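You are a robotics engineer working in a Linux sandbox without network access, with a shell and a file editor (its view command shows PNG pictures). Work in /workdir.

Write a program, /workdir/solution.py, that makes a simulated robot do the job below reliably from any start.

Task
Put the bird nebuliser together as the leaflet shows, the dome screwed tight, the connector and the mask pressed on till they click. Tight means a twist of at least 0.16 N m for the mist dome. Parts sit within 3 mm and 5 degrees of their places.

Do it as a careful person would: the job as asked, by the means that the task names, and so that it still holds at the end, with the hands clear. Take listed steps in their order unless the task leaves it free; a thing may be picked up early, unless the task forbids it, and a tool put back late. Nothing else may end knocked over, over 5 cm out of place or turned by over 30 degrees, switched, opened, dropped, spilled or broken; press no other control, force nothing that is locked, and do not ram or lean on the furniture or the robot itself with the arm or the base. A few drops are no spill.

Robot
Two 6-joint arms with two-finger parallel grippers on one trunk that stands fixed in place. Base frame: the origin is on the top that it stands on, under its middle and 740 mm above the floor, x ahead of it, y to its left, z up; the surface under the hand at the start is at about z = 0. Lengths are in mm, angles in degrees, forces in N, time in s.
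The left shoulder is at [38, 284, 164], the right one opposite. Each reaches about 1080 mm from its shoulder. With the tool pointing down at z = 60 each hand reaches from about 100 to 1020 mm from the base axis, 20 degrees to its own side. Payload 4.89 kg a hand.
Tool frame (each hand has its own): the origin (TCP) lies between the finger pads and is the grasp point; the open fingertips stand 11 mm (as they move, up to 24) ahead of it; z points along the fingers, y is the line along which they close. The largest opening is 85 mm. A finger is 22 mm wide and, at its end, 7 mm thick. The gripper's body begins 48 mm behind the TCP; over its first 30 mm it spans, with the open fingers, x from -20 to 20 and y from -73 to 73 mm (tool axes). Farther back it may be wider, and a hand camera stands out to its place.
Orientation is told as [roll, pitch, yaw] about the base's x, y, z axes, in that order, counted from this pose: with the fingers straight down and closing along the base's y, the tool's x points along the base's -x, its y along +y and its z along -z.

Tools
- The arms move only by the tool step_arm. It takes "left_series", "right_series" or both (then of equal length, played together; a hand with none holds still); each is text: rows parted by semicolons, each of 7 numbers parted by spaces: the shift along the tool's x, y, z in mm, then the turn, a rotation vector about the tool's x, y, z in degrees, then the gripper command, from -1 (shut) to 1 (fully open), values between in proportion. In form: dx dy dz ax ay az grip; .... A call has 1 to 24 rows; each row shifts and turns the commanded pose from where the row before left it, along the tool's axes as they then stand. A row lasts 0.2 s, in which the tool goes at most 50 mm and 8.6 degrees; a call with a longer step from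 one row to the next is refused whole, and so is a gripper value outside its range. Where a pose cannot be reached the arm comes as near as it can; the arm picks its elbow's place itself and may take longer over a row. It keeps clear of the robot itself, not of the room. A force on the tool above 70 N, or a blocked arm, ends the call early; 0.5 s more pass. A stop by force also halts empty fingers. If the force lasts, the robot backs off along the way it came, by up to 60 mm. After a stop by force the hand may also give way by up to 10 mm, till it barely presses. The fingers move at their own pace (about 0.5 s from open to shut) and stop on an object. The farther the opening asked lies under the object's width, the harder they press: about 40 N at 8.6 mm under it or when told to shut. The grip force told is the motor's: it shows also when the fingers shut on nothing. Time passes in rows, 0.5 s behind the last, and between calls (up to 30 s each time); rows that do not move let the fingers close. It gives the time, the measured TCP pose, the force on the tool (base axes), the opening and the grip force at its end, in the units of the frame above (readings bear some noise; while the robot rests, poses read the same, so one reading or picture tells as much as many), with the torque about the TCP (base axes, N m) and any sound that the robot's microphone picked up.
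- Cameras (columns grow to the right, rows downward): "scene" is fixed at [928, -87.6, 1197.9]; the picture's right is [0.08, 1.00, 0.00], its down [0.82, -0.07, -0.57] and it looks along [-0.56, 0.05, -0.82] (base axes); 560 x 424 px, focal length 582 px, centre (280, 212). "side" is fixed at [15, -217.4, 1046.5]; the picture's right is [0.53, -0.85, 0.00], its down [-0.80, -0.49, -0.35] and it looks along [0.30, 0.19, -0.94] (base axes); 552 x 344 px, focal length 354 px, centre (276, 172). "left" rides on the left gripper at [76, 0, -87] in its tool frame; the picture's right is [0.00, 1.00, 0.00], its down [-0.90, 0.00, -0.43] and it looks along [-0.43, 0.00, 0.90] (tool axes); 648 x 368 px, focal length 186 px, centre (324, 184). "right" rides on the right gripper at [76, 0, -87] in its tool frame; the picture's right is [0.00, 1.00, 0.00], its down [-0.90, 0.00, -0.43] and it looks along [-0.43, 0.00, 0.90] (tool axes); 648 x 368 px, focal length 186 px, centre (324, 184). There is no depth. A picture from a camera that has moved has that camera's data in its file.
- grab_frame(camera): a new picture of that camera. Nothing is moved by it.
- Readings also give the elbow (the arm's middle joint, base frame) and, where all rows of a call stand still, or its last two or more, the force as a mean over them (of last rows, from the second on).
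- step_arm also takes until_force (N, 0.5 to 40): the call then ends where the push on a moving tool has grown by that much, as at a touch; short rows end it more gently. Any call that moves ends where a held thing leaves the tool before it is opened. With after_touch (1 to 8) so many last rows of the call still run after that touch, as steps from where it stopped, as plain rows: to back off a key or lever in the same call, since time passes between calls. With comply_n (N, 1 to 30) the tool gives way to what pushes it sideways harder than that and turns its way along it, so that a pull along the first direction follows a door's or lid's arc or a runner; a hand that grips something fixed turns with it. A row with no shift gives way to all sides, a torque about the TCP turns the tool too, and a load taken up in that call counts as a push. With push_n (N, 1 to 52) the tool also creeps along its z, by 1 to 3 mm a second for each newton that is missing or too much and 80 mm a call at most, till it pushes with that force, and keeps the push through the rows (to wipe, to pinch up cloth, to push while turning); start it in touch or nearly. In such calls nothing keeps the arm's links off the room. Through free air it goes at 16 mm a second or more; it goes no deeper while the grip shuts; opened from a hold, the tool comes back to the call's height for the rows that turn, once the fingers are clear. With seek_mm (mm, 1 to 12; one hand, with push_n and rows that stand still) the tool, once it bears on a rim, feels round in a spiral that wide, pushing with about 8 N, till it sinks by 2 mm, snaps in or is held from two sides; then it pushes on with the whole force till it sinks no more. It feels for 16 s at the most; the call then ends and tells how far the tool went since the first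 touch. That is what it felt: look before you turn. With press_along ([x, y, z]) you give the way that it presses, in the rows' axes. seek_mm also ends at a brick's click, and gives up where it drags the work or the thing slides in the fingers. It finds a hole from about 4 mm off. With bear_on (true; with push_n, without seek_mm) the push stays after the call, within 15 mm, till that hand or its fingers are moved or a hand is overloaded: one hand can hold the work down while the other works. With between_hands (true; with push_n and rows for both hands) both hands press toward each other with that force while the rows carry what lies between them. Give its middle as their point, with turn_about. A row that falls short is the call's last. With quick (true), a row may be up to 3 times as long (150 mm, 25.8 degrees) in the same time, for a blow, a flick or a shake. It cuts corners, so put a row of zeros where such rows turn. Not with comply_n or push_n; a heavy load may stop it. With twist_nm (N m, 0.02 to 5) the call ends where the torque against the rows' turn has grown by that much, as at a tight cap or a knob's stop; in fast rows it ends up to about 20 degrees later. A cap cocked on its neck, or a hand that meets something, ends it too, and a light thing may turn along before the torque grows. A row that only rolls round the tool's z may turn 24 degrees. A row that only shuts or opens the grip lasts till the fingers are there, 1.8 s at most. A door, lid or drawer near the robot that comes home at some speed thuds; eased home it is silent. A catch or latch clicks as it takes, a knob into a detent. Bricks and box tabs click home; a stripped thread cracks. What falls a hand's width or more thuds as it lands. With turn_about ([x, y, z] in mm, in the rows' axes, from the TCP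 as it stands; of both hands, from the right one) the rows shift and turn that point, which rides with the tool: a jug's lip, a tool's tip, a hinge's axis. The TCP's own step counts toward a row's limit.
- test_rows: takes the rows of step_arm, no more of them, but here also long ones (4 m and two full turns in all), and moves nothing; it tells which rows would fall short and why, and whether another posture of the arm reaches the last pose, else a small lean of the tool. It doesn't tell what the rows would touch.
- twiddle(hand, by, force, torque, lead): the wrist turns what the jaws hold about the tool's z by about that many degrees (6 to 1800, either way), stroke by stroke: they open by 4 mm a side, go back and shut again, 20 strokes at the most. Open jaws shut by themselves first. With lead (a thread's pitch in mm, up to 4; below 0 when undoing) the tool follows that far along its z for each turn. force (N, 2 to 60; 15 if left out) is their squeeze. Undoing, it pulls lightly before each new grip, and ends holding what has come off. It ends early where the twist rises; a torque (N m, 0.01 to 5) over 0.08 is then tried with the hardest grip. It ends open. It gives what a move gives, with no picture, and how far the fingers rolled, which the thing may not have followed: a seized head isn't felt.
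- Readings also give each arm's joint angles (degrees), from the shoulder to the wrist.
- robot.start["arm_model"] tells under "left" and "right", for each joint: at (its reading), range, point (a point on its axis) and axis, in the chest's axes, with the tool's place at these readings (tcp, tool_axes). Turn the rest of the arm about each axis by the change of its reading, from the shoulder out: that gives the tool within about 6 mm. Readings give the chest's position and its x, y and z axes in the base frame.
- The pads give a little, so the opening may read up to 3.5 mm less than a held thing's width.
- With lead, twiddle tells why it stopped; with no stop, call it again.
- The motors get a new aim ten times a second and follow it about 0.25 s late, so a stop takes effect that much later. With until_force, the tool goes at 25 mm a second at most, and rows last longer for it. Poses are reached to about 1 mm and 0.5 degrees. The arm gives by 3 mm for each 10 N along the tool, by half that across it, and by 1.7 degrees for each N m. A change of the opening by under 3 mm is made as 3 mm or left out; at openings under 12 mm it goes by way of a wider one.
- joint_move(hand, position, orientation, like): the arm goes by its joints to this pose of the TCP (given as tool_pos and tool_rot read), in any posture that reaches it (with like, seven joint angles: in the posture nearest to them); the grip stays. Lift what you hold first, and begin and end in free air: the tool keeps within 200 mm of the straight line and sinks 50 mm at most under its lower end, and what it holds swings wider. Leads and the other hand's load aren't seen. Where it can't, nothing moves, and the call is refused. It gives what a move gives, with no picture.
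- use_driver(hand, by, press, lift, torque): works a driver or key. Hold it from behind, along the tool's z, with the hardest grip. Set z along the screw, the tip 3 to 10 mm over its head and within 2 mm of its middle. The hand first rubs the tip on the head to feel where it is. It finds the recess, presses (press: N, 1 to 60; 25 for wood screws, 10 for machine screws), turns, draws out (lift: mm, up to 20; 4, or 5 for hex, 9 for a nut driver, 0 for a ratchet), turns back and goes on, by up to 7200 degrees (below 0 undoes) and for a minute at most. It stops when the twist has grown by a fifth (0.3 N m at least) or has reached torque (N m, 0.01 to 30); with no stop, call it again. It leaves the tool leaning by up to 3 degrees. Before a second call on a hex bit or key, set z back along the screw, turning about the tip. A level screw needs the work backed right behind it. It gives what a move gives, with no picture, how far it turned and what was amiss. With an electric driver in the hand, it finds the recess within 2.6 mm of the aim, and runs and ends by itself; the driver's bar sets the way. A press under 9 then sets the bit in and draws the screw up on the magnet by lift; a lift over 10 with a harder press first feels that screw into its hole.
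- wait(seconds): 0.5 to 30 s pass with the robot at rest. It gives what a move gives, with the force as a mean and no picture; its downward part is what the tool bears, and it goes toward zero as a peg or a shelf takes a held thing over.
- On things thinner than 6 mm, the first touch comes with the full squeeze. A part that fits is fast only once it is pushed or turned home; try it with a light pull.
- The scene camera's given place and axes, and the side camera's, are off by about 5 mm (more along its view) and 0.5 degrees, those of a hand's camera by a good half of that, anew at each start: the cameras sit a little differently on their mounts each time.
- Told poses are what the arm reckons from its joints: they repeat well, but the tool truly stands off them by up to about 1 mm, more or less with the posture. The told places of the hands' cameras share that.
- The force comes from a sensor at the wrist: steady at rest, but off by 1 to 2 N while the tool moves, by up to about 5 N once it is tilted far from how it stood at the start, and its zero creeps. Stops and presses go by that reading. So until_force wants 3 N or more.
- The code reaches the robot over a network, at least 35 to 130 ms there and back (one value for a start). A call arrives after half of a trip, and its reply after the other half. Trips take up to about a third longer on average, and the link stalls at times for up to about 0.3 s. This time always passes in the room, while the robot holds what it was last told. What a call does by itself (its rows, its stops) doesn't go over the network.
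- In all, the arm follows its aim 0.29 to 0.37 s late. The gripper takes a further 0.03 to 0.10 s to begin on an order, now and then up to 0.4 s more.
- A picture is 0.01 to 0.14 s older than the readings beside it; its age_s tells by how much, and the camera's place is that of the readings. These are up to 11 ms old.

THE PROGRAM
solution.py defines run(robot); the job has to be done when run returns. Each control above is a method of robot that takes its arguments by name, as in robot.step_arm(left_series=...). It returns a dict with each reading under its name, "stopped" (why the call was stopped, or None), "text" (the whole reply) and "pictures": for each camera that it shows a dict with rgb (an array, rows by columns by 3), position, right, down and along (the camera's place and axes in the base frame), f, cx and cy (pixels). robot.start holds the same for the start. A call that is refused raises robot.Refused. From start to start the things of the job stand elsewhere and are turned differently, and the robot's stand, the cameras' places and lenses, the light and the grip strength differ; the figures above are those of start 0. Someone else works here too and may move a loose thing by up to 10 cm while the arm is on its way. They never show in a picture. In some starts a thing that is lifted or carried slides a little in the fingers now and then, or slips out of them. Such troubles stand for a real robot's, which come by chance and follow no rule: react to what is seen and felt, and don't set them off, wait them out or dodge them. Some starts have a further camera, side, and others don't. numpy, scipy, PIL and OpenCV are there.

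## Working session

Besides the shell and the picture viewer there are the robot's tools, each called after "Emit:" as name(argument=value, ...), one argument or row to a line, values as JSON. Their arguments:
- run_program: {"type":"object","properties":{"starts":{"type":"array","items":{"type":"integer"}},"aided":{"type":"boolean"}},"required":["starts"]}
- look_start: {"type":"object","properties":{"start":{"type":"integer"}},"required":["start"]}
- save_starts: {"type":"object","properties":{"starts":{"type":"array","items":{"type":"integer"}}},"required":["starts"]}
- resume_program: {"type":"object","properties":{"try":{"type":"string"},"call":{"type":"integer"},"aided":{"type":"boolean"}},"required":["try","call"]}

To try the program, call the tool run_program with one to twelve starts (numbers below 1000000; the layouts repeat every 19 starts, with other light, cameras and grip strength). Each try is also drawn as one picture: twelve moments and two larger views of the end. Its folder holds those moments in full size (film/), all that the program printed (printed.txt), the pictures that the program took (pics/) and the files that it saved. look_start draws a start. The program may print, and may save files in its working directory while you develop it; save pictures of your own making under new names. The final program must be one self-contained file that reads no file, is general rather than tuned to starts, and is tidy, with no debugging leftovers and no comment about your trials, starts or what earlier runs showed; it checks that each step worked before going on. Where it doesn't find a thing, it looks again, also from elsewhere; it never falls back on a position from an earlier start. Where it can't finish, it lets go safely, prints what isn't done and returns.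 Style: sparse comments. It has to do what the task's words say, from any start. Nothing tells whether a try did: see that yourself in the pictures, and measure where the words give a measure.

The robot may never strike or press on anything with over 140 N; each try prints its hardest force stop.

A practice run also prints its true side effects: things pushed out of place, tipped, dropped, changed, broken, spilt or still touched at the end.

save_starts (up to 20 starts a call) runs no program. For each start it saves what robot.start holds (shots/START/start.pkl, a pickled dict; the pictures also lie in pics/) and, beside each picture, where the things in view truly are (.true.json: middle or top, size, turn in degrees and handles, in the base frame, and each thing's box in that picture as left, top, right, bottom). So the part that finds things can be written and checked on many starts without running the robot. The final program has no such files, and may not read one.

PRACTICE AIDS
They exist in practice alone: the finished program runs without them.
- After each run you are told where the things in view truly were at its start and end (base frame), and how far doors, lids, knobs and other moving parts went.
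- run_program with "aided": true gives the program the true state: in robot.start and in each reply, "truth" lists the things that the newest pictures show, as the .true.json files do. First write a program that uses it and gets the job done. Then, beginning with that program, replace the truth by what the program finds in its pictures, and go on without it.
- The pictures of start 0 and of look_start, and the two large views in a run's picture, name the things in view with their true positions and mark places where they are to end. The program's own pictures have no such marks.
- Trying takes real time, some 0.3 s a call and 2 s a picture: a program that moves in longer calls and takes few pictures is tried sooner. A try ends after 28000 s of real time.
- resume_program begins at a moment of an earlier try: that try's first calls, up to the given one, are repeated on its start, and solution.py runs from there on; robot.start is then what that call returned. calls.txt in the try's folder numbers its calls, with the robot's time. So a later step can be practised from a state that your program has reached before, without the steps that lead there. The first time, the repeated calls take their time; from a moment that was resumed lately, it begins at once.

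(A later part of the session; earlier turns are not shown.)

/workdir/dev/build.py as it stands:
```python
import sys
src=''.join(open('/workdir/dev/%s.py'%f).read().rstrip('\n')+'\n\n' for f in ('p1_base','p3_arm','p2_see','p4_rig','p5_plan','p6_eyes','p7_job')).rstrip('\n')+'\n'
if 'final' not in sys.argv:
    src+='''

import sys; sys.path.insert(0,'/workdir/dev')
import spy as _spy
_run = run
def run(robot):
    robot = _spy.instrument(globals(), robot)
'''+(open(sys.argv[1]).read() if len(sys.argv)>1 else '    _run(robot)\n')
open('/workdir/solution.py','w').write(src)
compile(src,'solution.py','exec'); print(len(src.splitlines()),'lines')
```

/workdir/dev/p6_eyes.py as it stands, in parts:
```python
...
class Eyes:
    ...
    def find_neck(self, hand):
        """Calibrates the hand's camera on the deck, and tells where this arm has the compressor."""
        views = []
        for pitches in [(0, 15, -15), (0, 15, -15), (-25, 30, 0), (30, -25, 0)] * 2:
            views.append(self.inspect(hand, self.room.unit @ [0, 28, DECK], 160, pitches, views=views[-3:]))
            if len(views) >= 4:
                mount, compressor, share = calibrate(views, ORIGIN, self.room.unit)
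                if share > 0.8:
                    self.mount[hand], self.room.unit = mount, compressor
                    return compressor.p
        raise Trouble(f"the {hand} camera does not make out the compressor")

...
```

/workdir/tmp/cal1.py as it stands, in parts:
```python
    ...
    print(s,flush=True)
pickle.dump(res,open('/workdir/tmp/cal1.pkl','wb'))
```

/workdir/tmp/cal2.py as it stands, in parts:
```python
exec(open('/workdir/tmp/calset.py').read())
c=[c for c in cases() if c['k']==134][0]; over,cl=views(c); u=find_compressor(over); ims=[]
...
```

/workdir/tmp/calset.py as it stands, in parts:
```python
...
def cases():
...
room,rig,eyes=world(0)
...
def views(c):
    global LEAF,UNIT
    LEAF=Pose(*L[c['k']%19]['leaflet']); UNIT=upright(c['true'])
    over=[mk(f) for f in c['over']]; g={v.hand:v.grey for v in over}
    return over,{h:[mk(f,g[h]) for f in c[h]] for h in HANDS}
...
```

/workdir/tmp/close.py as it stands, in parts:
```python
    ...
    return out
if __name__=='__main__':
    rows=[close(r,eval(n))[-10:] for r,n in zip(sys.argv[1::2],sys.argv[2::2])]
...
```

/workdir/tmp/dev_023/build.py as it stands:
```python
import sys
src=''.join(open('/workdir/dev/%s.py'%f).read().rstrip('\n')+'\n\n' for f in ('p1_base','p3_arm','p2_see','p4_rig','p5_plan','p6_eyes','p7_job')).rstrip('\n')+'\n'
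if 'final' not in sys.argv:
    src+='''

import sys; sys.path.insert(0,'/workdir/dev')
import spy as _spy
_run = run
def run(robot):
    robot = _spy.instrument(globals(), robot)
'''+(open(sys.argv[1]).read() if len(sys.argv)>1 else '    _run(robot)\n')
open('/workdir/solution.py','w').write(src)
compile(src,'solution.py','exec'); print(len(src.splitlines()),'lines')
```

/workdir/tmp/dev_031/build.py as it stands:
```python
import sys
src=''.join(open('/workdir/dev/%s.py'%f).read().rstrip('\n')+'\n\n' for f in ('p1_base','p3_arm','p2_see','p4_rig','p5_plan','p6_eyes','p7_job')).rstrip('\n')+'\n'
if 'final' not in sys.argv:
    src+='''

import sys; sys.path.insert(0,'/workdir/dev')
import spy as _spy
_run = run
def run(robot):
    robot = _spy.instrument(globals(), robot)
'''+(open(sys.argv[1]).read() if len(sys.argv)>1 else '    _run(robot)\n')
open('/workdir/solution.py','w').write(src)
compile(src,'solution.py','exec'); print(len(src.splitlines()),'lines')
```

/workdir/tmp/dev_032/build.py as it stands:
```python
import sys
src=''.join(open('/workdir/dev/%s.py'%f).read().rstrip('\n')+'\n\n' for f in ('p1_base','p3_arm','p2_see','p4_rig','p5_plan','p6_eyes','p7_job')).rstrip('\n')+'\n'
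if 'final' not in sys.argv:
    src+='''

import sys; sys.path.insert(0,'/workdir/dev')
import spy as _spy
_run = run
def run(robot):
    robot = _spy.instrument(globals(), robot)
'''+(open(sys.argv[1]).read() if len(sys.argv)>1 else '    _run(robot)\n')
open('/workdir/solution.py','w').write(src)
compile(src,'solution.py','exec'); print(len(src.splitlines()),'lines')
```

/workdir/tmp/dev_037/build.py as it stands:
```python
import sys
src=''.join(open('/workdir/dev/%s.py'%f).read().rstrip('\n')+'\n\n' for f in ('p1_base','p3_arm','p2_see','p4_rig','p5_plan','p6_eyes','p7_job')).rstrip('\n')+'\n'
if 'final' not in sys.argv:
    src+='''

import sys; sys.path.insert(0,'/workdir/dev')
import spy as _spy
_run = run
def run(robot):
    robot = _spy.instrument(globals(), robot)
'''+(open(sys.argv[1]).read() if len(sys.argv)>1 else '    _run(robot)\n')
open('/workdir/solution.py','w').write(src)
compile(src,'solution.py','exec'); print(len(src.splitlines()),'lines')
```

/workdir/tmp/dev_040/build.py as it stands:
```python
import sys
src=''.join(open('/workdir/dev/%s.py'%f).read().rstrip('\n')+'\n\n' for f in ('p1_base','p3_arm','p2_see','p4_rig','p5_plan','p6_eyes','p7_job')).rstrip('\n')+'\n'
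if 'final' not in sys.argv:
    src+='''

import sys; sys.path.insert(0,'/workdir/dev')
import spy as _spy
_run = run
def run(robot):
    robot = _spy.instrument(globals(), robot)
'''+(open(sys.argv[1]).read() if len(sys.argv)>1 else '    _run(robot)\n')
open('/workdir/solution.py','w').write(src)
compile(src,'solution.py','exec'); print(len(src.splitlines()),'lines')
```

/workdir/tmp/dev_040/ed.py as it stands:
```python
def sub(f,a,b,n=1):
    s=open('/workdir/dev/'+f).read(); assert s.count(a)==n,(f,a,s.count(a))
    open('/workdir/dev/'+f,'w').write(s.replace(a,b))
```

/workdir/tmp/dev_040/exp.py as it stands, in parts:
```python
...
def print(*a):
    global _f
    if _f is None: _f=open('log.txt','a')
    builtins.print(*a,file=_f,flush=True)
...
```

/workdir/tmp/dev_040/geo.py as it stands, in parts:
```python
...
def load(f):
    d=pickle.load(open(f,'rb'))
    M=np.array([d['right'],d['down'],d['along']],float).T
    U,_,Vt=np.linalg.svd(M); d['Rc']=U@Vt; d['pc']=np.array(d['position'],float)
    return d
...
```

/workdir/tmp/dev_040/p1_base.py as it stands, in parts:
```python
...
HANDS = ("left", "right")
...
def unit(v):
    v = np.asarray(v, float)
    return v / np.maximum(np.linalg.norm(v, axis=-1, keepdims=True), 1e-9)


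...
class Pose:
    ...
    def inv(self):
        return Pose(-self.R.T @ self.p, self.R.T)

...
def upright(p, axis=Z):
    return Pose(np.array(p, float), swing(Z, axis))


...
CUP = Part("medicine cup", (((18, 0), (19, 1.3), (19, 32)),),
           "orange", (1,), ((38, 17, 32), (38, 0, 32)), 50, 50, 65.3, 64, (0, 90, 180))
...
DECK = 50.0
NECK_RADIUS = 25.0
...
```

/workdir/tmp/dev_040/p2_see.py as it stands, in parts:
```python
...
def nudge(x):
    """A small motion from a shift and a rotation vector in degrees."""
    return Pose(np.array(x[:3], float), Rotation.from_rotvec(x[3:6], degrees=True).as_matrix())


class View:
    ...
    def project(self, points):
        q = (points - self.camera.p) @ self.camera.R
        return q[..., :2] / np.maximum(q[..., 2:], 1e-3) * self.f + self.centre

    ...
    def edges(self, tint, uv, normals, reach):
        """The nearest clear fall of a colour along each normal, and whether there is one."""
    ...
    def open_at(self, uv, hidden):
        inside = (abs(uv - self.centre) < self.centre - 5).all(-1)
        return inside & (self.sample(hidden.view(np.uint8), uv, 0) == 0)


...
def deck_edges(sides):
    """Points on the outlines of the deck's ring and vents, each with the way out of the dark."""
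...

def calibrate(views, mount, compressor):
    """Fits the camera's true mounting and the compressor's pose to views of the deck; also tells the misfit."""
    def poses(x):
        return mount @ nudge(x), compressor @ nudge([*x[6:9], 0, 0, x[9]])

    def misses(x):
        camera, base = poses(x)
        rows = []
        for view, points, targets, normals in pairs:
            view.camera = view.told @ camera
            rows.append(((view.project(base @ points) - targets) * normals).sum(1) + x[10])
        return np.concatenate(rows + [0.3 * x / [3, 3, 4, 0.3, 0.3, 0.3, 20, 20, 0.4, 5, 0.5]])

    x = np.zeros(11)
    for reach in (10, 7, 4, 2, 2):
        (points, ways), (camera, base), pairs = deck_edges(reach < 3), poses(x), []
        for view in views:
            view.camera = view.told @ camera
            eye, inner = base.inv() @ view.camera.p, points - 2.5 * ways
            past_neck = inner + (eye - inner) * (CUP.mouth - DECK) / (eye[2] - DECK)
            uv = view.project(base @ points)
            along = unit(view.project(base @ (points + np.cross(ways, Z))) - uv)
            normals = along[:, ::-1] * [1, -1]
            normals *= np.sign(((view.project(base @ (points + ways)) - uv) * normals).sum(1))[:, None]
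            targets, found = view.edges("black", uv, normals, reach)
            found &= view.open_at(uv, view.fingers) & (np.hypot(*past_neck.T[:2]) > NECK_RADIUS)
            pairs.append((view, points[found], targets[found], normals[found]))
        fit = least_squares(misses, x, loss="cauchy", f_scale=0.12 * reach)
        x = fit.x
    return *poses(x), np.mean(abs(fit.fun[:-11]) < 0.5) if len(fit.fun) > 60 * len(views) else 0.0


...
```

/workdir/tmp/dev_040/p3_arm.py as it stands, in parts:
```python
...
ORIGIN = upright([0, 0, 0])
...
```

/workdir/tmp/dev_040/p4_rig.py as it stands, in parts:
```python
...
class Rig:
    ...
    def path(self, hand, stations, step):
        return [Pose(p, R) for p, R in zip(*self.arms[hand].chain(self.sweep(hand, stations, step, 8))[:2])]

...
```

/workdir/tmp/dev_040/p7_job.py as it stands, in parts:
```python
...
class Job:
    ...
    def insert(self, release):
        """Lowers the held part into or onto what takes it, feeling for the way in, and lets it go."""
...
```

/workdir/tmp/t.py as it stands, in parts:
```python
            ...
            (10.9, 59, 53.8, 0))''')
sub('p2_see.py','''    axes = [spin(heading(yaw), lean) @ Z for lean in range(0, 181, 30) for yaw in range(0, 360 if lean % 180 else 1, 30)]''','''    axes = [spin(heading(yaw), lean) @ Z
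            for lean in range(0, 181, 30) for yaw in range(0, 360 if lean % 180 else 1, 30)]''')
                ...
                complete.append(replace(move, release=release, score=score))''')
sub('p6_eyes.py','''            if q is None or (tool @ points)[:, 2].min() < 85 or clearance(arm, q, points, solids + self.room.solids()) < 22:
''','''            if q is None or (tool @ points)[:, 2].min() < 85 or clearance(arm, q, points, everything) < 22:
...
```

View /workdir/tmp/a.png

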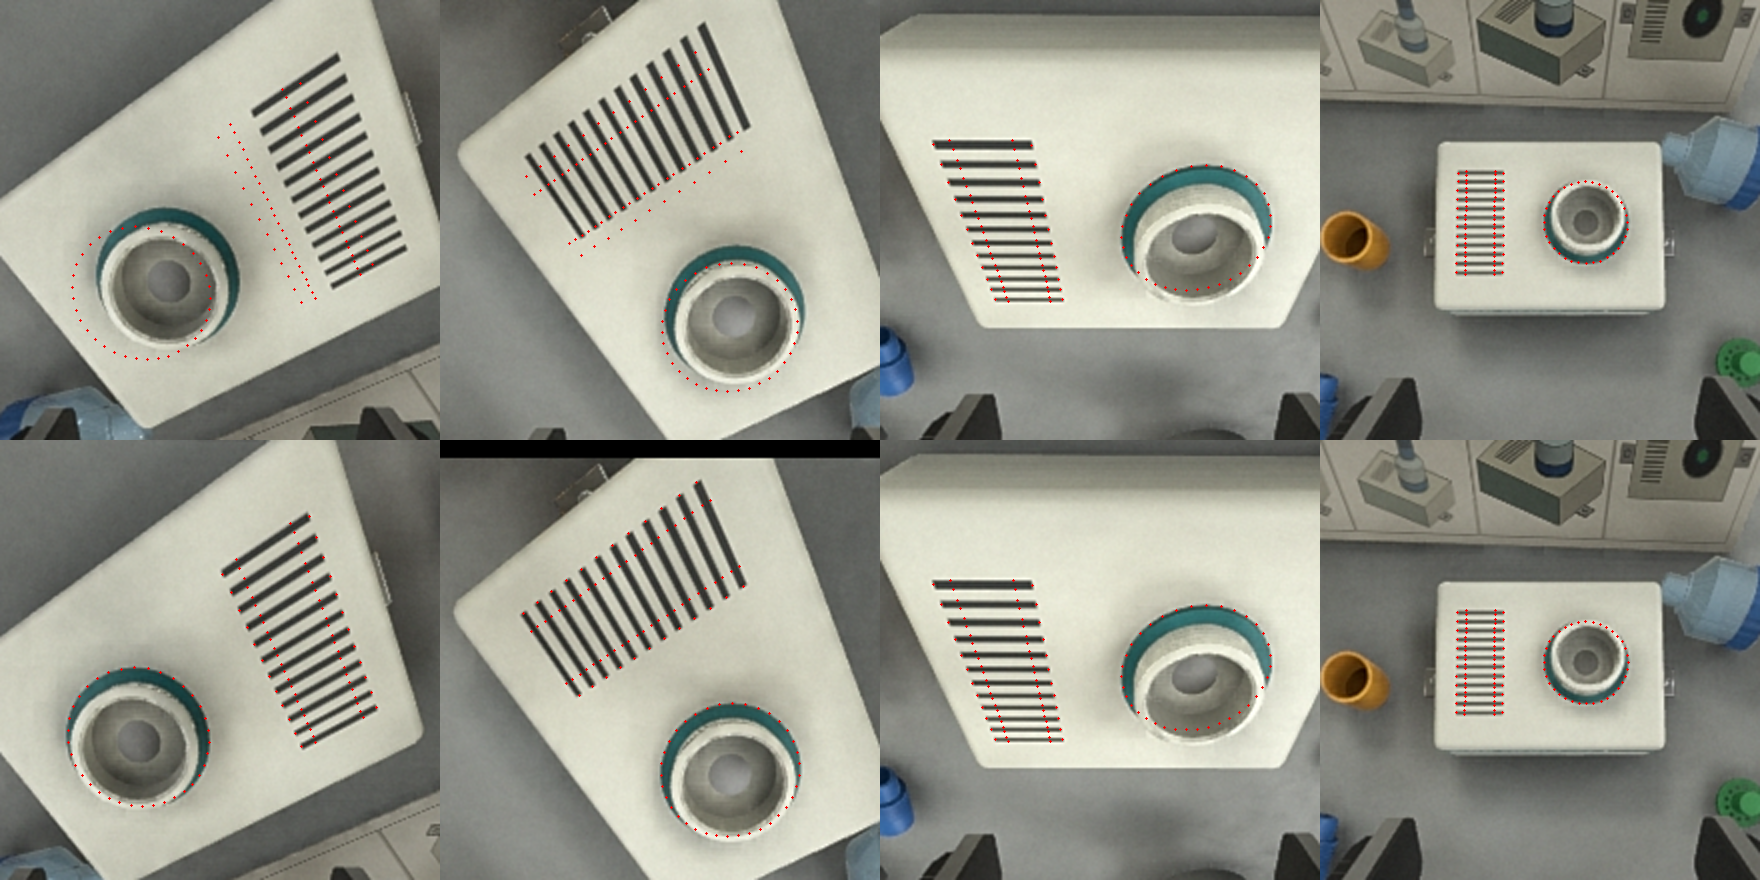

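```bash
cd /workdir && cat > tmp/cal3.py <<'E'
exec(open('/workdir/tmp/calset.py').read())
def calibrate2(views, mount, compressor, reaches):
    def poses(x):
        return mount @ nudge(x), compressor @ nudge([*x[6:9], 0, 0, x[9]])
    def gaps(x):
        camera, base = poses(x)
        for view, points, targets, normals in pairs:
            view.camera = view.told @ camera
            yield ((view.project(base @ points) - targets) * normals).sum(1) + x[10]
    def misses(x):
        return np.concatenate([*gaps(x), 0.3 * x / [3, 3, 4, 0.3, 0.3, 0.3, 20, 20, 0.4, 5, 0.5]])
    x = np.zeros(11)
    for reach in reaches:
        (points, ways), (camera, base), pairs, counts = deck_edges(reach < 3), poses(x), [], []
        for view in views:
            view.camera = view.told @ camera
            eye, inner = base.inv() @ view.camera.p, points - 2.5 * ways
            past_neck = inner + (eye - inner) * (CUP.mouth - DECK) / (eye[2] - DECK)
            uv = view.project(base @ points)
            along = unit(view.project(base @ (points + np.cross(ways, Z))) - uv)
            normals = along[:, ::-1] * [1, -1]
            normals *= np.sign(((view.project(base @ (points + ways)) - uv) * normals).sum(1))[:, None]
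            targets, found = view.edges("black", uv, normals, reach)
            shown = view.open_at(uv, view.fingers) & (np.hypot(*past_neck.T[:2]) > NECK_RADIUS)
            found &= shown; counts.append(shown.sum())
            pairs.append((view, points[found], targets[found], normals[found]))
        x = least_squares(misses, x, loss="cauchy", f_scale=0.12 * reach).x
    return *poses(x), min((abs(g) < 0.5).sum() / max(n, 60) for g, n in zip(gaps(x), counts))
if __name__=='__main__':
    R=pickle.load(open('/workdir/tmp/cal1.pkl','rb')); rng=np.random.default_rng(1); half=int(sys.argv[1])
    opts=[(10,7,4,2,2),(16,10,7,4,2,2),(24,16,10,7,4,2,2),(32,24,16,10,7,4,2,2)]; out=[]
    for c in cases()[half::2]:
        over,cl=views(c)
        for h in HANDS:
            m0,b0,s0=calibrate2(cl[h],Pose(*R[c['run']][h][:2]) if c['k']!=134 else ORIGIN,upright(c['true']),opts[0])
            for t in range(2):
                m=m0@nudge(rng.normal(0,1,6)*[3.5,3.5,7,.5,.5,.7]); g=upright(c['true'])@nudge(rng.normal(0,1,6)*[4,4.5,0,0,0,2.2])
                row=[]
                for o in opts:
                    m1,b1,s1=calibrate2(cl[h],m,g,o); row.append((np.linalg.norm(b1.p-b0.p),s1))
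                out.append((c['run'],h,s0,row))
    pickle.dump(out,open('/workdir/tmp/cal3_%d.pkl'%half,'wb'))
E
export OMP_NUM_THREADS=1 OPENBLAS_NUM_THREADS=1; time (python3 tmp/cal3.py 0 & python3 tmp/cal3.py 1; wait); python3 - <<'E'
import pickle,numpy as np
o=pickle.load(open('/workdir/tmp/cal3_0.pkl','rb'))+pickle.load(open('/workdir/tmp/cal3_1.pkl','rb'))
s0=np.array([r[2] for r in o]); print(len(o),'true shares',np.percentile(s0,[0,1,5,50]).round(2), sorted({(round(r[2],2),r[0],r[1]) for r in o})[:6])
A=np.array([r[3] for r in o])
for i in range(A.shape[1]):
    e,s=A[:,i].T; bad=e>2.0
    print(i,'bad',bad.sum(),'max share of bad',np.sort(s[bad])[-5:].round(2),e[bad][np.argsort(s[bad])][-5:].round(1),'min share of good',np.sort(s[~bad])[:5].round(2))
E
```

```text
skip /workdir/runs/042_start134 rllrlllllllllrlrllll
skip /workdir/runs/042_start134 rllrlllllllllrlrllll
496 true shares [0.81 0.84 0.92 0.98] [(np.float64(0.81), '028_start66', 'right'), (np.float64(0.84), '030_start92', 'right'), (np.float64(0.84), '031_start98', 'right'), (np.float64(0.85), '026_start44', 'right'), (np.float64(0.87), '028_start70', 'right'), (np.float64(0.89), '024_start35', 'right')]
0 bad 70 max share of bad [0.51 0.53 0.55 0.62 0.67] [ 4.7 13.9  5.8 14.4 12.7] min share of good [0.02 0.29 0.61 0.81 0.81]
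1 bad 19 max share of bad [0.23 0.28 0.49 0.51 0.54] [22.2  2.1 16.2 16.2  5.2] min share of good [0.   0.81 0.81 0.84 0.84]
2 bad 4 max share of bad [0.01 0.06 0.12 0.31] [13.3 18.9 42.  22.2] min share of good [0.81 0.81 0.84 0.84 0.84]
3 bad 11 max share of bad [0.3  0.39 0.45 0.48 0.48] [ 5.9  2.8 38.2 15.8 16.1] min share of good [0.81 0.81 0.84 0.84 0.84]
real	1m38.049s
user	3m12.534s
sys	0m1.975s
```

```bash
cd /workdir && python3 - <<'E'
import sys; sys.path.insert(0,'dev')
from ed import sub
sub('p2_see.py','''def calibrate(views, mount, compressor):
    """Fits the camera's true mounting and the compressor's pose to views of the deck; also tells the misfit."""
    def poses(x):
        return mount @ nudge(x), compressor @ nudge([*x[6:9], 0, 0, x[9]])

    def misses(x):
        camera, base = poses(x)
        rows = []
        for view, points, targets, normals in pairs:
            view.camera = view.told @ camera
            rows.append(((view.project(base @ points) - targets) * normals).sum(1) + x[10])
        return np.concatenate(rows + [0.3 * x / [3, 3, 4, 0.3, 0.3, 0.3, 20, 20, 0.4, 5, 0.5]])

    x = np.zeros(11)
    for reach in (10, 7, 4, 2, 2):
        (points, ways), (camera, base), pairs = deck_edges(reach < 3), poses(x), []
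''','''def calibrate(views, compressor, widest):
    """Fits the camera's mounting and the compressor's pose; also tells the share of edges met in the worst view."""
    def poses(x):
        return nudge(x), compressor @ nudge([*x[6:9], 0, 0, x[9]])

    def gaps(x):
        camera, base = poses(x)
        for view, points, targets, normals in pairs:
            view.camera = view.told @ camera
            yield ((view.project(base @ points) - targets) * normals).sum(1) + x[10]

    def misses(x):
        return np.concatenate([*gaps(x), 0.3 * x / [3, 3, 4, 0.3, 0.3, 0.3, 20, 20, 0.4, 5, 0.5]])

    x = np.zeros(11)
    for reach in np.minimum((24, 16, 10, 7, 4, 2, 2), widest):
        (points, ways), (camera, base), pairs, counts = deck_edges(reach < 3), poses(x), [], []
''')
sub('p2_see.py','''            found &= view.open_at(uv, view.fingers) & (np.hypot(*past_neck.T[:2]) > NECK_RADIUS)
            pairs.append((view, points[found], targets[found], normals[found]))
        fit = least_squares(misses, x, loss="cauchy", f_scale=0.12 * reach)
        x = fit.x
    return *poses(x), np.mean(abs(fit.fun[:-11]) < 0.5) if len(fit.fun) > 60 * len(views) else 0.0
''','''            shown = view.open_at(uv, view.fingers) & (np.hypot(*past_neck.T[:2]) > NECK_RADIUS)
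            found &= shown
            counts.append(max(shown.sum(), 60))
            pairs.append((view, points[found], targets[found], normals[found]))
        x = least_squares(misses, x, loss="cauchy", f_scale=0.12 * reach).x
    return *poses(x), min((abs(gap) < 0.5).sum() / count for gap, count in zip(gaps(x), counts))
''')
sub('p6_eyes.py','''            if len(views) >= 4:
                mount, compressor, share = calibrate(views, ORIGIN, self.room.unit)
                if share > 0.8:
''','''            for widest in (24, 16, 10) if len(views) >= 4 else ():
                mount, compressor, share = calibrate(views[-4:], self.room.unit, widest)
                if share > 0.72:
''')
E
cat > tmp/cal4.py <<'E'
exec(open('/workdir/tmp/calset.py').read())
def cal(vs,u):
    for w in (24,16,10):
        m,b,s=calibrate(vs,u,w)
        if s>0.72: break
    return m,b,s,w
R=pickle.load(open('/workdir/tmp/cal1.pkl','rb')); rng=np.random.default_rng(5); out=[]
for c in cases()[int(sys.argv[1])::2]:
    over,cl=views(c); u=Pose(*R[c['run']]['guess'])
    for h in HANDS:
        m,b,s,w=cal(cl[h],u); u=b; out.append((0,c['run'],h,np.linalg.norm((b.p-c['true'])[:2]),b.p[2],s,w,np.linalg.norm(b.p-R[c['run']][h][2])))
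        told=[v.told for v in cl[h]]
        for t in range(3):
            n=m@nudge(rng.normal(0,1,6)*[3.5,3.5,7,.5,.5,.7]); g=upright(c['true'])@nudge(rng.normal(0,1,6)*[4,4.5,0,0,0,2.2])
            for v,a in zip(cl[h],told): v.told=a@n
            m1,b1,s1,w1=cal(cl[h],g); out.append((1,c['run'],h,np.linalg.norm((b1.p-c['true'])[:2]),b1.p[2],s1,w1,np.linalg.norm(b1.p-b.p)))
pickle.dump(out,open('/workdir/tmp/cal4_%s.pkl'%sys.argv[1],'wb'))
E
export OMP_NUM_THREADS=1 OPENBLAS_NUM_THREADS=1; python3 tmp/cal4.py 0 & python3 tmp/cal4.py 1; wait; python3 - <<'E'
import pickle,numpy as np,collections
o=pickle.load(open('/workdir/tmp/cal4_0.pkl','rb'))+pickle.load(open('/workdir/tmp/cal4_1.pkl','rb'))
for kind in (0,1):
    A=np.array([r[3:] for r in o if r[0]==kind]); ok=A[:,2]>0.72
    print(kind,len(A),'rejected',(~ok).sum(),'accepted: xy err max %.2f z %.2f..%.2f min share %.2f'%(A[ok,0].max(),A[ok,1].min(),A[ok,1].max(),A[ok,2].min()),collections.Counter(A[:,3].tolist()),'change',np.sort(A[ok,4])[-4:].round(2))
print([r for r in o if r[0]==0 and '134' in r[1]])
E
```

```text
skip /workdir/runs/042_start134 rllrlllllllllrlrllll
skip /workdir/runs/042_start134 rllrlllllllllrlrllll
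0 248 rejected 0 accepted: xy err max 1.34 z -0.53..1.87 min share 0.81 Counter({24.0: 248}) change [0.   0.01 0.01 7.23]
1 744 rejected 14 accepted: xy err max 1.46 z -0.54..1.93 min share 0.81 Counter({24.0: 723, 10.0: 16, 16.0: 5}) change [0.45 0.54 0.56 0.59]
[(0, '041_start134', 'left', np.float64(0.5582712904263216), np.float64(0.43629507769764136), np.float64(0.978021978021978), 24, np.float64(7.229818050111882)), (0, '041_start134', 'right', np.float64(0.4556118163373533), np.float64(0.28938025739982265), np.float64(0.967391304347826), 24, np.float64(0.0055316535432244004))]
```

```bash
cd /workdir && python3 dev/build.py final && cp solution.py tmp/final_043.py && cp -r dev tmp/dev_043 && awk 'length>120' solution.py | wc -l; grep -c -i "spy\|truth\|open(\|pickle\|/workdir" solution.py
```

```text
1750 lines
0
0
```

Emit:
run_program(
  starts=[134,144,145,146,147,148,149,150,151,152,153,154],
)

```text
start 134: the program ran to its end; ended at 410 s after 271 calls; force stops 0; side effects: none; picture: runs/043_start134/film.png
truly, at the start (base frame, mm): medicine cup middle [324.0, 234.0, 16.0], turned -136.0 degrees; mist baffle middle [230.0, -64.0, 13.0], turned 15.0 degrees; mist dome middle [384.0, -37.0, 29.0], turned 74.0 degrees; ribbed connector middle [194.0, 265.0, 15.0], turned -16.0 degrees; beak mask middle [263.0, -156.0, 30.0], turned 125.0 degrees; leaflet middle [541.0, 139.0, 133.0], turned -92.0 degrees; leaflet middle [948.0, 60.0, 133.0], turned 90.0 degrees
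truly, at the end (base frame, mm): medicine cup middle [328.0, 60.0, 66.0], turned -130.0 degrees; mist baffle middle [328.0, 61.0, 88.0], turned 14.0 degrees; mist dome middle [328.0, 60.0, 91.0], turned -123.0 degrees; ribbed connector middle [328.0, 60.0, 140.0], turned 140.0 degrees; beak mask middle [328.0, 60.0, 181.0], turned 140.0 degrees
The medicine cup is in place.
The mist baffle is in place.
The mist dome is in place.
The ribbed connector is in place.
The beak mask is in place.

start 144: the program ran to its end; ended at 600 s after 396 calls; force stops 0; side effects: none; picture: runs/043_start144/film.png
truly, at the start (base frame, mm): medicine cup middle [340.0, 379.0, 16.0], turned -95.0 degrees; mist baffle middle [117.0, -130.0, 13.0], turned -126.0 degrees; mist dome middle [83.0, 96.0, 29.0], turned 111.0 degrees; ribbed connector middle [204.0, 298.0, 15.0], turned -179.0 degrees; beak mask middle [290.0, -22.0, 30.0], turned -20.0 degrees; leaflet middle [516.0, 42.0, 133.0], turned -81.0 degrees; leaflet middle [848.0, 60.0, 133.0], turned 90.0 degrees
truly, at the end (base frame, mm): medicine cup middle [228.0, 60.0, 66.0], turned -151.0 degrees; mist baffle middle [228.0, 59.0, 88.0], turned -150.0 degrees; mist dome middle [228.0, 60.0, 91.0], turned 4.0 degrees; ribbed connector middle [228.0, 60.0, 140.0], turned 5.0 degrees; beak mask middle [228.0, 60.0, 181.0], turned 25.0 degrees
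The medicine cup is in place.
Trying again: the mist baffle is not where it was.
The mist baffle is in place.
The mist dome is in place.
Trying again: stopped in row 3 (left hand): the held thing left the tool.
The ribbed connector is in place.
The beak mask is in place.

start 145: the program ran to its end; ended at 553 s after 374 calls; force stops 0; side effects: none; picture: runs/043_start145/film.png
truly, at the start (base frame, mm): medicine cup middle [435.0, 290.0, 16.0], turned -164.0 degrees; mist baffle middle [546.0, -81.0, 13.0], turned -3.0 degrees; mist dome middle [229.0, 9.0, 29.0], turned -27.0 degrees; ribbed connector middle [179.0, 357.0, 15.0], turned -164.0 degrees; beak mask middle [388.0, -47.0, 30.0], turned -88.0 degrees; leaflet middle [593.0, 219.0, 133.0], turned -91.0 degrees
truly, at the end (base frame, mm): medicine cup middle [328.0, 110.0, 66.0], turned 167.0 degrees; mist baffle middle [327.0, 110.0, 88.0], turned 31.0 degrees; mist dome middle [328.0, 110.0, 91.0], turned -64.0 degrees; ribbed connector middle [328.0, 110.0, 140.0], turned 172.0 degrees; beak mask middle [328.0, 110.0, 181.0], turned -72.0 degrees
The medicine cup is in place.
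The mist baffle is in place.
Trying again: the mist dome is not where it was.
Trying again: stopped in row 3 (left hand): the held thing left the tool.
The mist dome is in place.
The ribbed connector is in place.
The beak mask is in place.

start 146: the program ran to its end; ended at 630 s after 417 calls; force stops 0; side effects: none; picture: runs/043_start146/film.png
truly, at the start (base frame, mm): medicine cup middle [309.0, -116.0, 16.0], turned 54.0 degrees; mist baffle middle [98.0, -278.0, 13.0], turned 102.0 degrees; mist dome middle [87.0, -150.0, 29.0], turned -99.0 degrees; ribbed connector middle [82.0, 101.0, 15.0], turned 0.0 degrees; beak mask middle [283.0, -246.0, 30.0], turned 147.0 degrees; leaflet middle [493.0, -148.0, 133.0], turned -92.0 degrees; leaflet middle [848.0, -40.0, 133.0], turned 90.0 degrees
truly, at the end (base frame, mm): medicine cup middle [228.0, -40.0, 66.0], turned 112.0 degrees; mist baffle middle [227.0, -40.0, 88.0], turned 92.0 degrees; mist dome middle [228.0, -40.0, 91.0], turned 106.0 degrees; ribbed connector middle [228.0, -40.0, 140.0], turned 126.0 degrees; beak mask middle [228.0, -40.0, 181.0], turned -180.0 degrees
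The medicine cup is in place.
Trying again: stopped in row 24 (right hand): the held thing left the tool.
The mist baffle is in place.
The mist dome is in place.
The ribbed connector is in place.
The beak mask is in place.

start 147: the program ran to its end; ended at 507 s after 322 calls; force stops 0; side effects: none; picture: runs/043_start147/film.png
truly, at the start (base frame, mm): medicine cup middle [424.0, 174.0, 16.0], turned -148.0 degrees; mist baffle middle [206.0, 138.0, 13.0], turned -130.0 degrees; mist dome middle [419.0, -78.0, 29.0], turned 157.0 degrees; ribbed connector middle [151.0, 270.0, 15.0], turned 36.0 degrees; beak mask middle [305.0, -83.0, 30.0], turned 163.0 degrees; leaflet middle [612.0, 103.0, 133.0], turned -84.0 degrees
truly, at the end (base frame, mm): medicine cup middle [328.0, 59.0, 66.0], turned -161.0 degrees; mist baffle middle [328.0, 59.0, 88.0], turned -123.0 degrees; mist dome middle [328.0, 60.0, 91.0], turned -137.0 degrees; ribbed connector middle [328.0, 60.0, 140.0], turned 142.0 degrees; beak mask middle [328.0, 60.0, 181.0], turned 176.0 degrees
Trying again: the medicine cup is not where it was.
The medicine cup is in place.
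The mist baffle is in place.
The mist dome is in place.
The ribbed connector is in place.
The beak mask is in place.

start 148: the program ran to its end; ended at 494 s after 327 calls; force stops 0; side effects: none; picture: runs/043_start148/film.png
truly, at the start (base frame, mm): medicine cup middle [345.0, 277.0, 16.0], turned -101.0 degrees; mist baffle middle [216.0, -140.0, 13.0], turned -129.0 degrees; mist dome middle [415.0, -67.0, 29.0], turned -85.0 degrees; ribbed connector middle [261.0, 245.0, 15.0], turned 101.0 degrees; beak mask middle [433.0, 49.0, 30.0], turned -76.0 degrees; leaflet middle [619.0, 47.0, 133.0], turned -97.0 degrees
truly, at the end (base frame, mm): medicine cup middle [329.0, 60.0, 66.0], turned -138.0 degrees; mist baffle middle [328.0, 60.0, 88.0], turned -84.0 degrees; mist dome middle [328.0, 60.0, 91.0], turned -136.0 degrees; ribbed connector middle [328.0, 60.0, 140.0], turned 166.0 degrees; beak mask middle [328.0, 60.0, 181.0], turned 57.0 degrees
The medicine cup is in place.
Trying again: the mist baffle is not where it was.
The mist baffle is in place.
The mist dome is in place.
The ribbed connector is in place.
The beak mask is in place.

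start 149: the program ran to its end; ended at 423 s after 273 calls; force stops 0; side effects: none; picture: runs/043_start149/film.png
truly, at the start (base frame, mm): medicine cup middle [284.0, -96.0, 16.0], turned 90.0 degrees; mist baffle middle [109.0, -48.0, 13.0], turned -110.0 degrees; mist dome middle [264.0, -190.0, 29.0], turned 107.0 degrees; ribbed connector middle [253.0, 389.0, 15.0], turned 14.0 degrees; beak mask middle [317.0, -314.0, 30.0], turned 52.0 degrees; leaflet middle [470.0, 31.0, 133.0], turned -91.0 degrees; leaflet middle [848.0, 10.0, 133.0], turned 90.0 degrees
truly, at the end (base frame, mm): medicine cup middle [229.0, 10.0, 66.0], turned 74.0 degrees; mist baffle middle [228.0, 10.0, 88.0], turned 144.0 degrees; mist dome middle [228.0, 10.0, 91.0], turned -129.0 degrees; ribbed connector middle [228.0, 10.0, 140.0], turned 130.0 degrees; beak mask middle [228.0, 10.0, 181.0], turned 104.0 degrees
The medicine cup is in place.
The mist baffle is in place.
The mist dome is in place.
The ribbed connector is in place.
The beak mask is in place.

start 150: the program ran to its end; ended at 539 s after 331 calls; force stops 0; side effects: none; picture: runs/043_start150/film.png
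truly, at the start (base frame, mm): medicine cup middle [91.0, 189.0, 16.0], turned -76.0 degrees; mist baffle middle [85.0, 48.0, 13.0], turned -57.0 degrees; mist dome middle [166.0, -158.0, 29.0], turned 26.0 degrees; ribbed connector middle [169.0, 232.0, 15.0], turned 63.0 degrees; beak mask middle [308.0, -91.0, 30.0], turned -61.0 degrees; leaflet middle [471.0, 61.0, 133.0], turned -90.0 degrees; leaflet middle [848.0, 10.0, 133.0], turned 90.0 degrees
truly, at the end (base frame, mm): medicine cup middle [228.0, 9.0, 66.0], turned -164.0 degrees; mist baffle middle [228.0, 10.0, 88.0], turned 34.0 degrees; mist dome middle [228.0, 10.0, 91.0], turned -134.0 degrees; ribbed connector middle [228.0, 10.0, 140.0], turned -81.0 degrees; beak mask middle [228.0, 10.0, 181.0], turned -91.0 degrees
The medicine cup is in place.
The mist baffle is in place.
The mist dome is in place.
The ribbed connector is in place.
The beak mask is in place.

start 151: the program ran to its end; ended at 610 s after 420 calls; force stops 0; side effects: none; picture: runs/043_start151/film.png
truly, at the start (base frame, mm): medicine cup middle [227.0, 122.0, 16.0], turned 32.0 degrees; mist baffle middle [440.0, -41.0, 13.0], turned 124.0 degrees; mist dome middle [167.0, -50.0, 29.0], turned -155.0 degrees; ribbed connector middle [421.0, 269.0, 15.0], turned -81.0 degrees; beak mask middle [369.0, -339.0, 30.0], turned -109.0 degrees; leaflet middle [619.0, 8.0, 133.0], turned -97.0 degrees
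truly, at the end (base frame, mm): medicine cup middle [328.0, -40.0, 66.0], turned 22.0 degrees; mist baffle middle [329.0, -39.0, 88.0], turned 93.0 degrees; mist dome middle [328.0, -40.0, 91.0], turned 36.0 degrees; ribbed connector middle [328.0, -40.0, 140.0], turned 133.0 degrees; beak mask middle [328.0, -40.0, 181.0], turned -60.0 degrees
Trying again: the medicine cup is not where it was.
The medicine cup is in place.
The mist baffle is in place.
Trying again: stopped in row 9 (right hand): the held thing left the tool.
The mist dome is in place.
Trying again: stopped in row 4 (left hand): the held thing left the tool.
The ribbed connector is in place.
The beak mask is in place.

start 152: the program ran to its end; ended at 459 s after 305 calls; force stops 0; side effects: none; picture: runs/043_start152/film.png
truly, at the start (base frame, mm): medicine cup middle [428.0, 89.0, 16.0], turned 155.0 degrees; mist baffle middle [244.0, -172.0, 13.0], turned 22.0 degrees; mist dome middle [127.0, -14.0, 29.0], turned 129.0 degrees; ribbed connector middle [307.0, 281.0, 15.0], turned 25.0 degrees; beak mask middle [410.0, -330.0, 30.0], turned -117.0 degrees; leaflet middle [582.0, -63.0, 133.0], turned -91.0 degrees
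truly, at the end (base frame, mm): medicine cup middle [328.0, -40.0, 66.0], turned 110.0 degrees; mist baffle middle [329.0, -40.0, 88.0], turned 35.0 degrees; mist dome middle [328.0, -40.0, 91.0], turned -156.0 degrees; ribbed connector middle [328.0, -40.0, 140.0], turned 134.0 degrees; beak mask middle [328.0, -40.0, 181.0], turned -72.0 degrees
The medicine cup is in place.
The mist baffle is in place.
The mist dome is in place.
The ribbed connector is in place.
The beak mask is in place.

start 153: the program ran to its end; ended at 615 s after 400 calls; force stops 0; side effects: none; picture: runs/043_start153/film.png
truly, at the start (base frame, mm): medicine cup middle [324.0, 234.0, 16.0], turned -136.0 degrees; mist baffle middle [230.0, -64.0, 13.0], turned 15.0 degrees; mist dome middle [384.0, -37.0, 29.0], turned 74.0 degrees; ribbed connector middle [194.0, 265.0, 15.0], turned -16.0 degrees; beak mask middle [263.0, -156.0, 30.0], turned 125.0 degrees; leaflet middle [541.0, 139.0, 133.0], turned -92.0 degrees
truly, at the end (base frame, mm): medicine cup middle [328.0, 60.0, 66.0], turned -175.0 degrees; mist baffle middle [327.0, 60.0, 88.0], turned 17.0 degrees; mist dome middle [328.0, 60.0, 91.0], turned -99.0 degrees; ribbed connector middle [328.0, 60.0, 140.0], turned 140.0 degrees; beak mask middle [328.0, 60.0, 181.0], turned 156.0 degrees
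The medicine cup is in place.
The mist baffle is in place.
Trying again: the mist dome is not where it was.
Trying again: the mist dome is not where it was.
The mist dome is in place.
The ribbed connector is in place.
The beak mask is in place.

start 154: the program ran to its end; ended at 469 s after 301 calls; force stops 0; side effects: none; picture: runs/043_start154/film.png
truly, at the start (base frame, mm): medicine cup middle [381.0, 181.0, 16.0], turned -77.0 degrees; mist baffle middle [357.0, -265.0, 13.0], turned 141.0 degrees; mist dome middle [289.0, -146.0, 29.0], turned -132.0 degrees; ribbed connector middle [408.0, 338.0, 15.0], turned -108.0 degrees; beak mask middle [411.0, -114.0, 30.0], turned 100.0 degrees; leaflet middle [573.0, -124.0, 133.0], turned -90.0 degrees
truly, at the end (base frame, mm): medicine cup middle [328.0, -40.0, 66.0], turned -109.0 degrees; mist baffle middle [328.0, -40.0, 88.0], turned 172.0 degrees; mist dome middle [328.0, -40.0, 91.0], turned -28.0 degrees; ribbed connector middle [328.0, -40.0, 140.0], turned 129.0 degrees; beak mask middle [328.0, -40.0, 181.0], turned 38.0 degrees
The medicine cup is in place.
The mist baffle is in place.
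The mist dome is in place.
The ribbed connector is in place.
The beak mask is in place.
```

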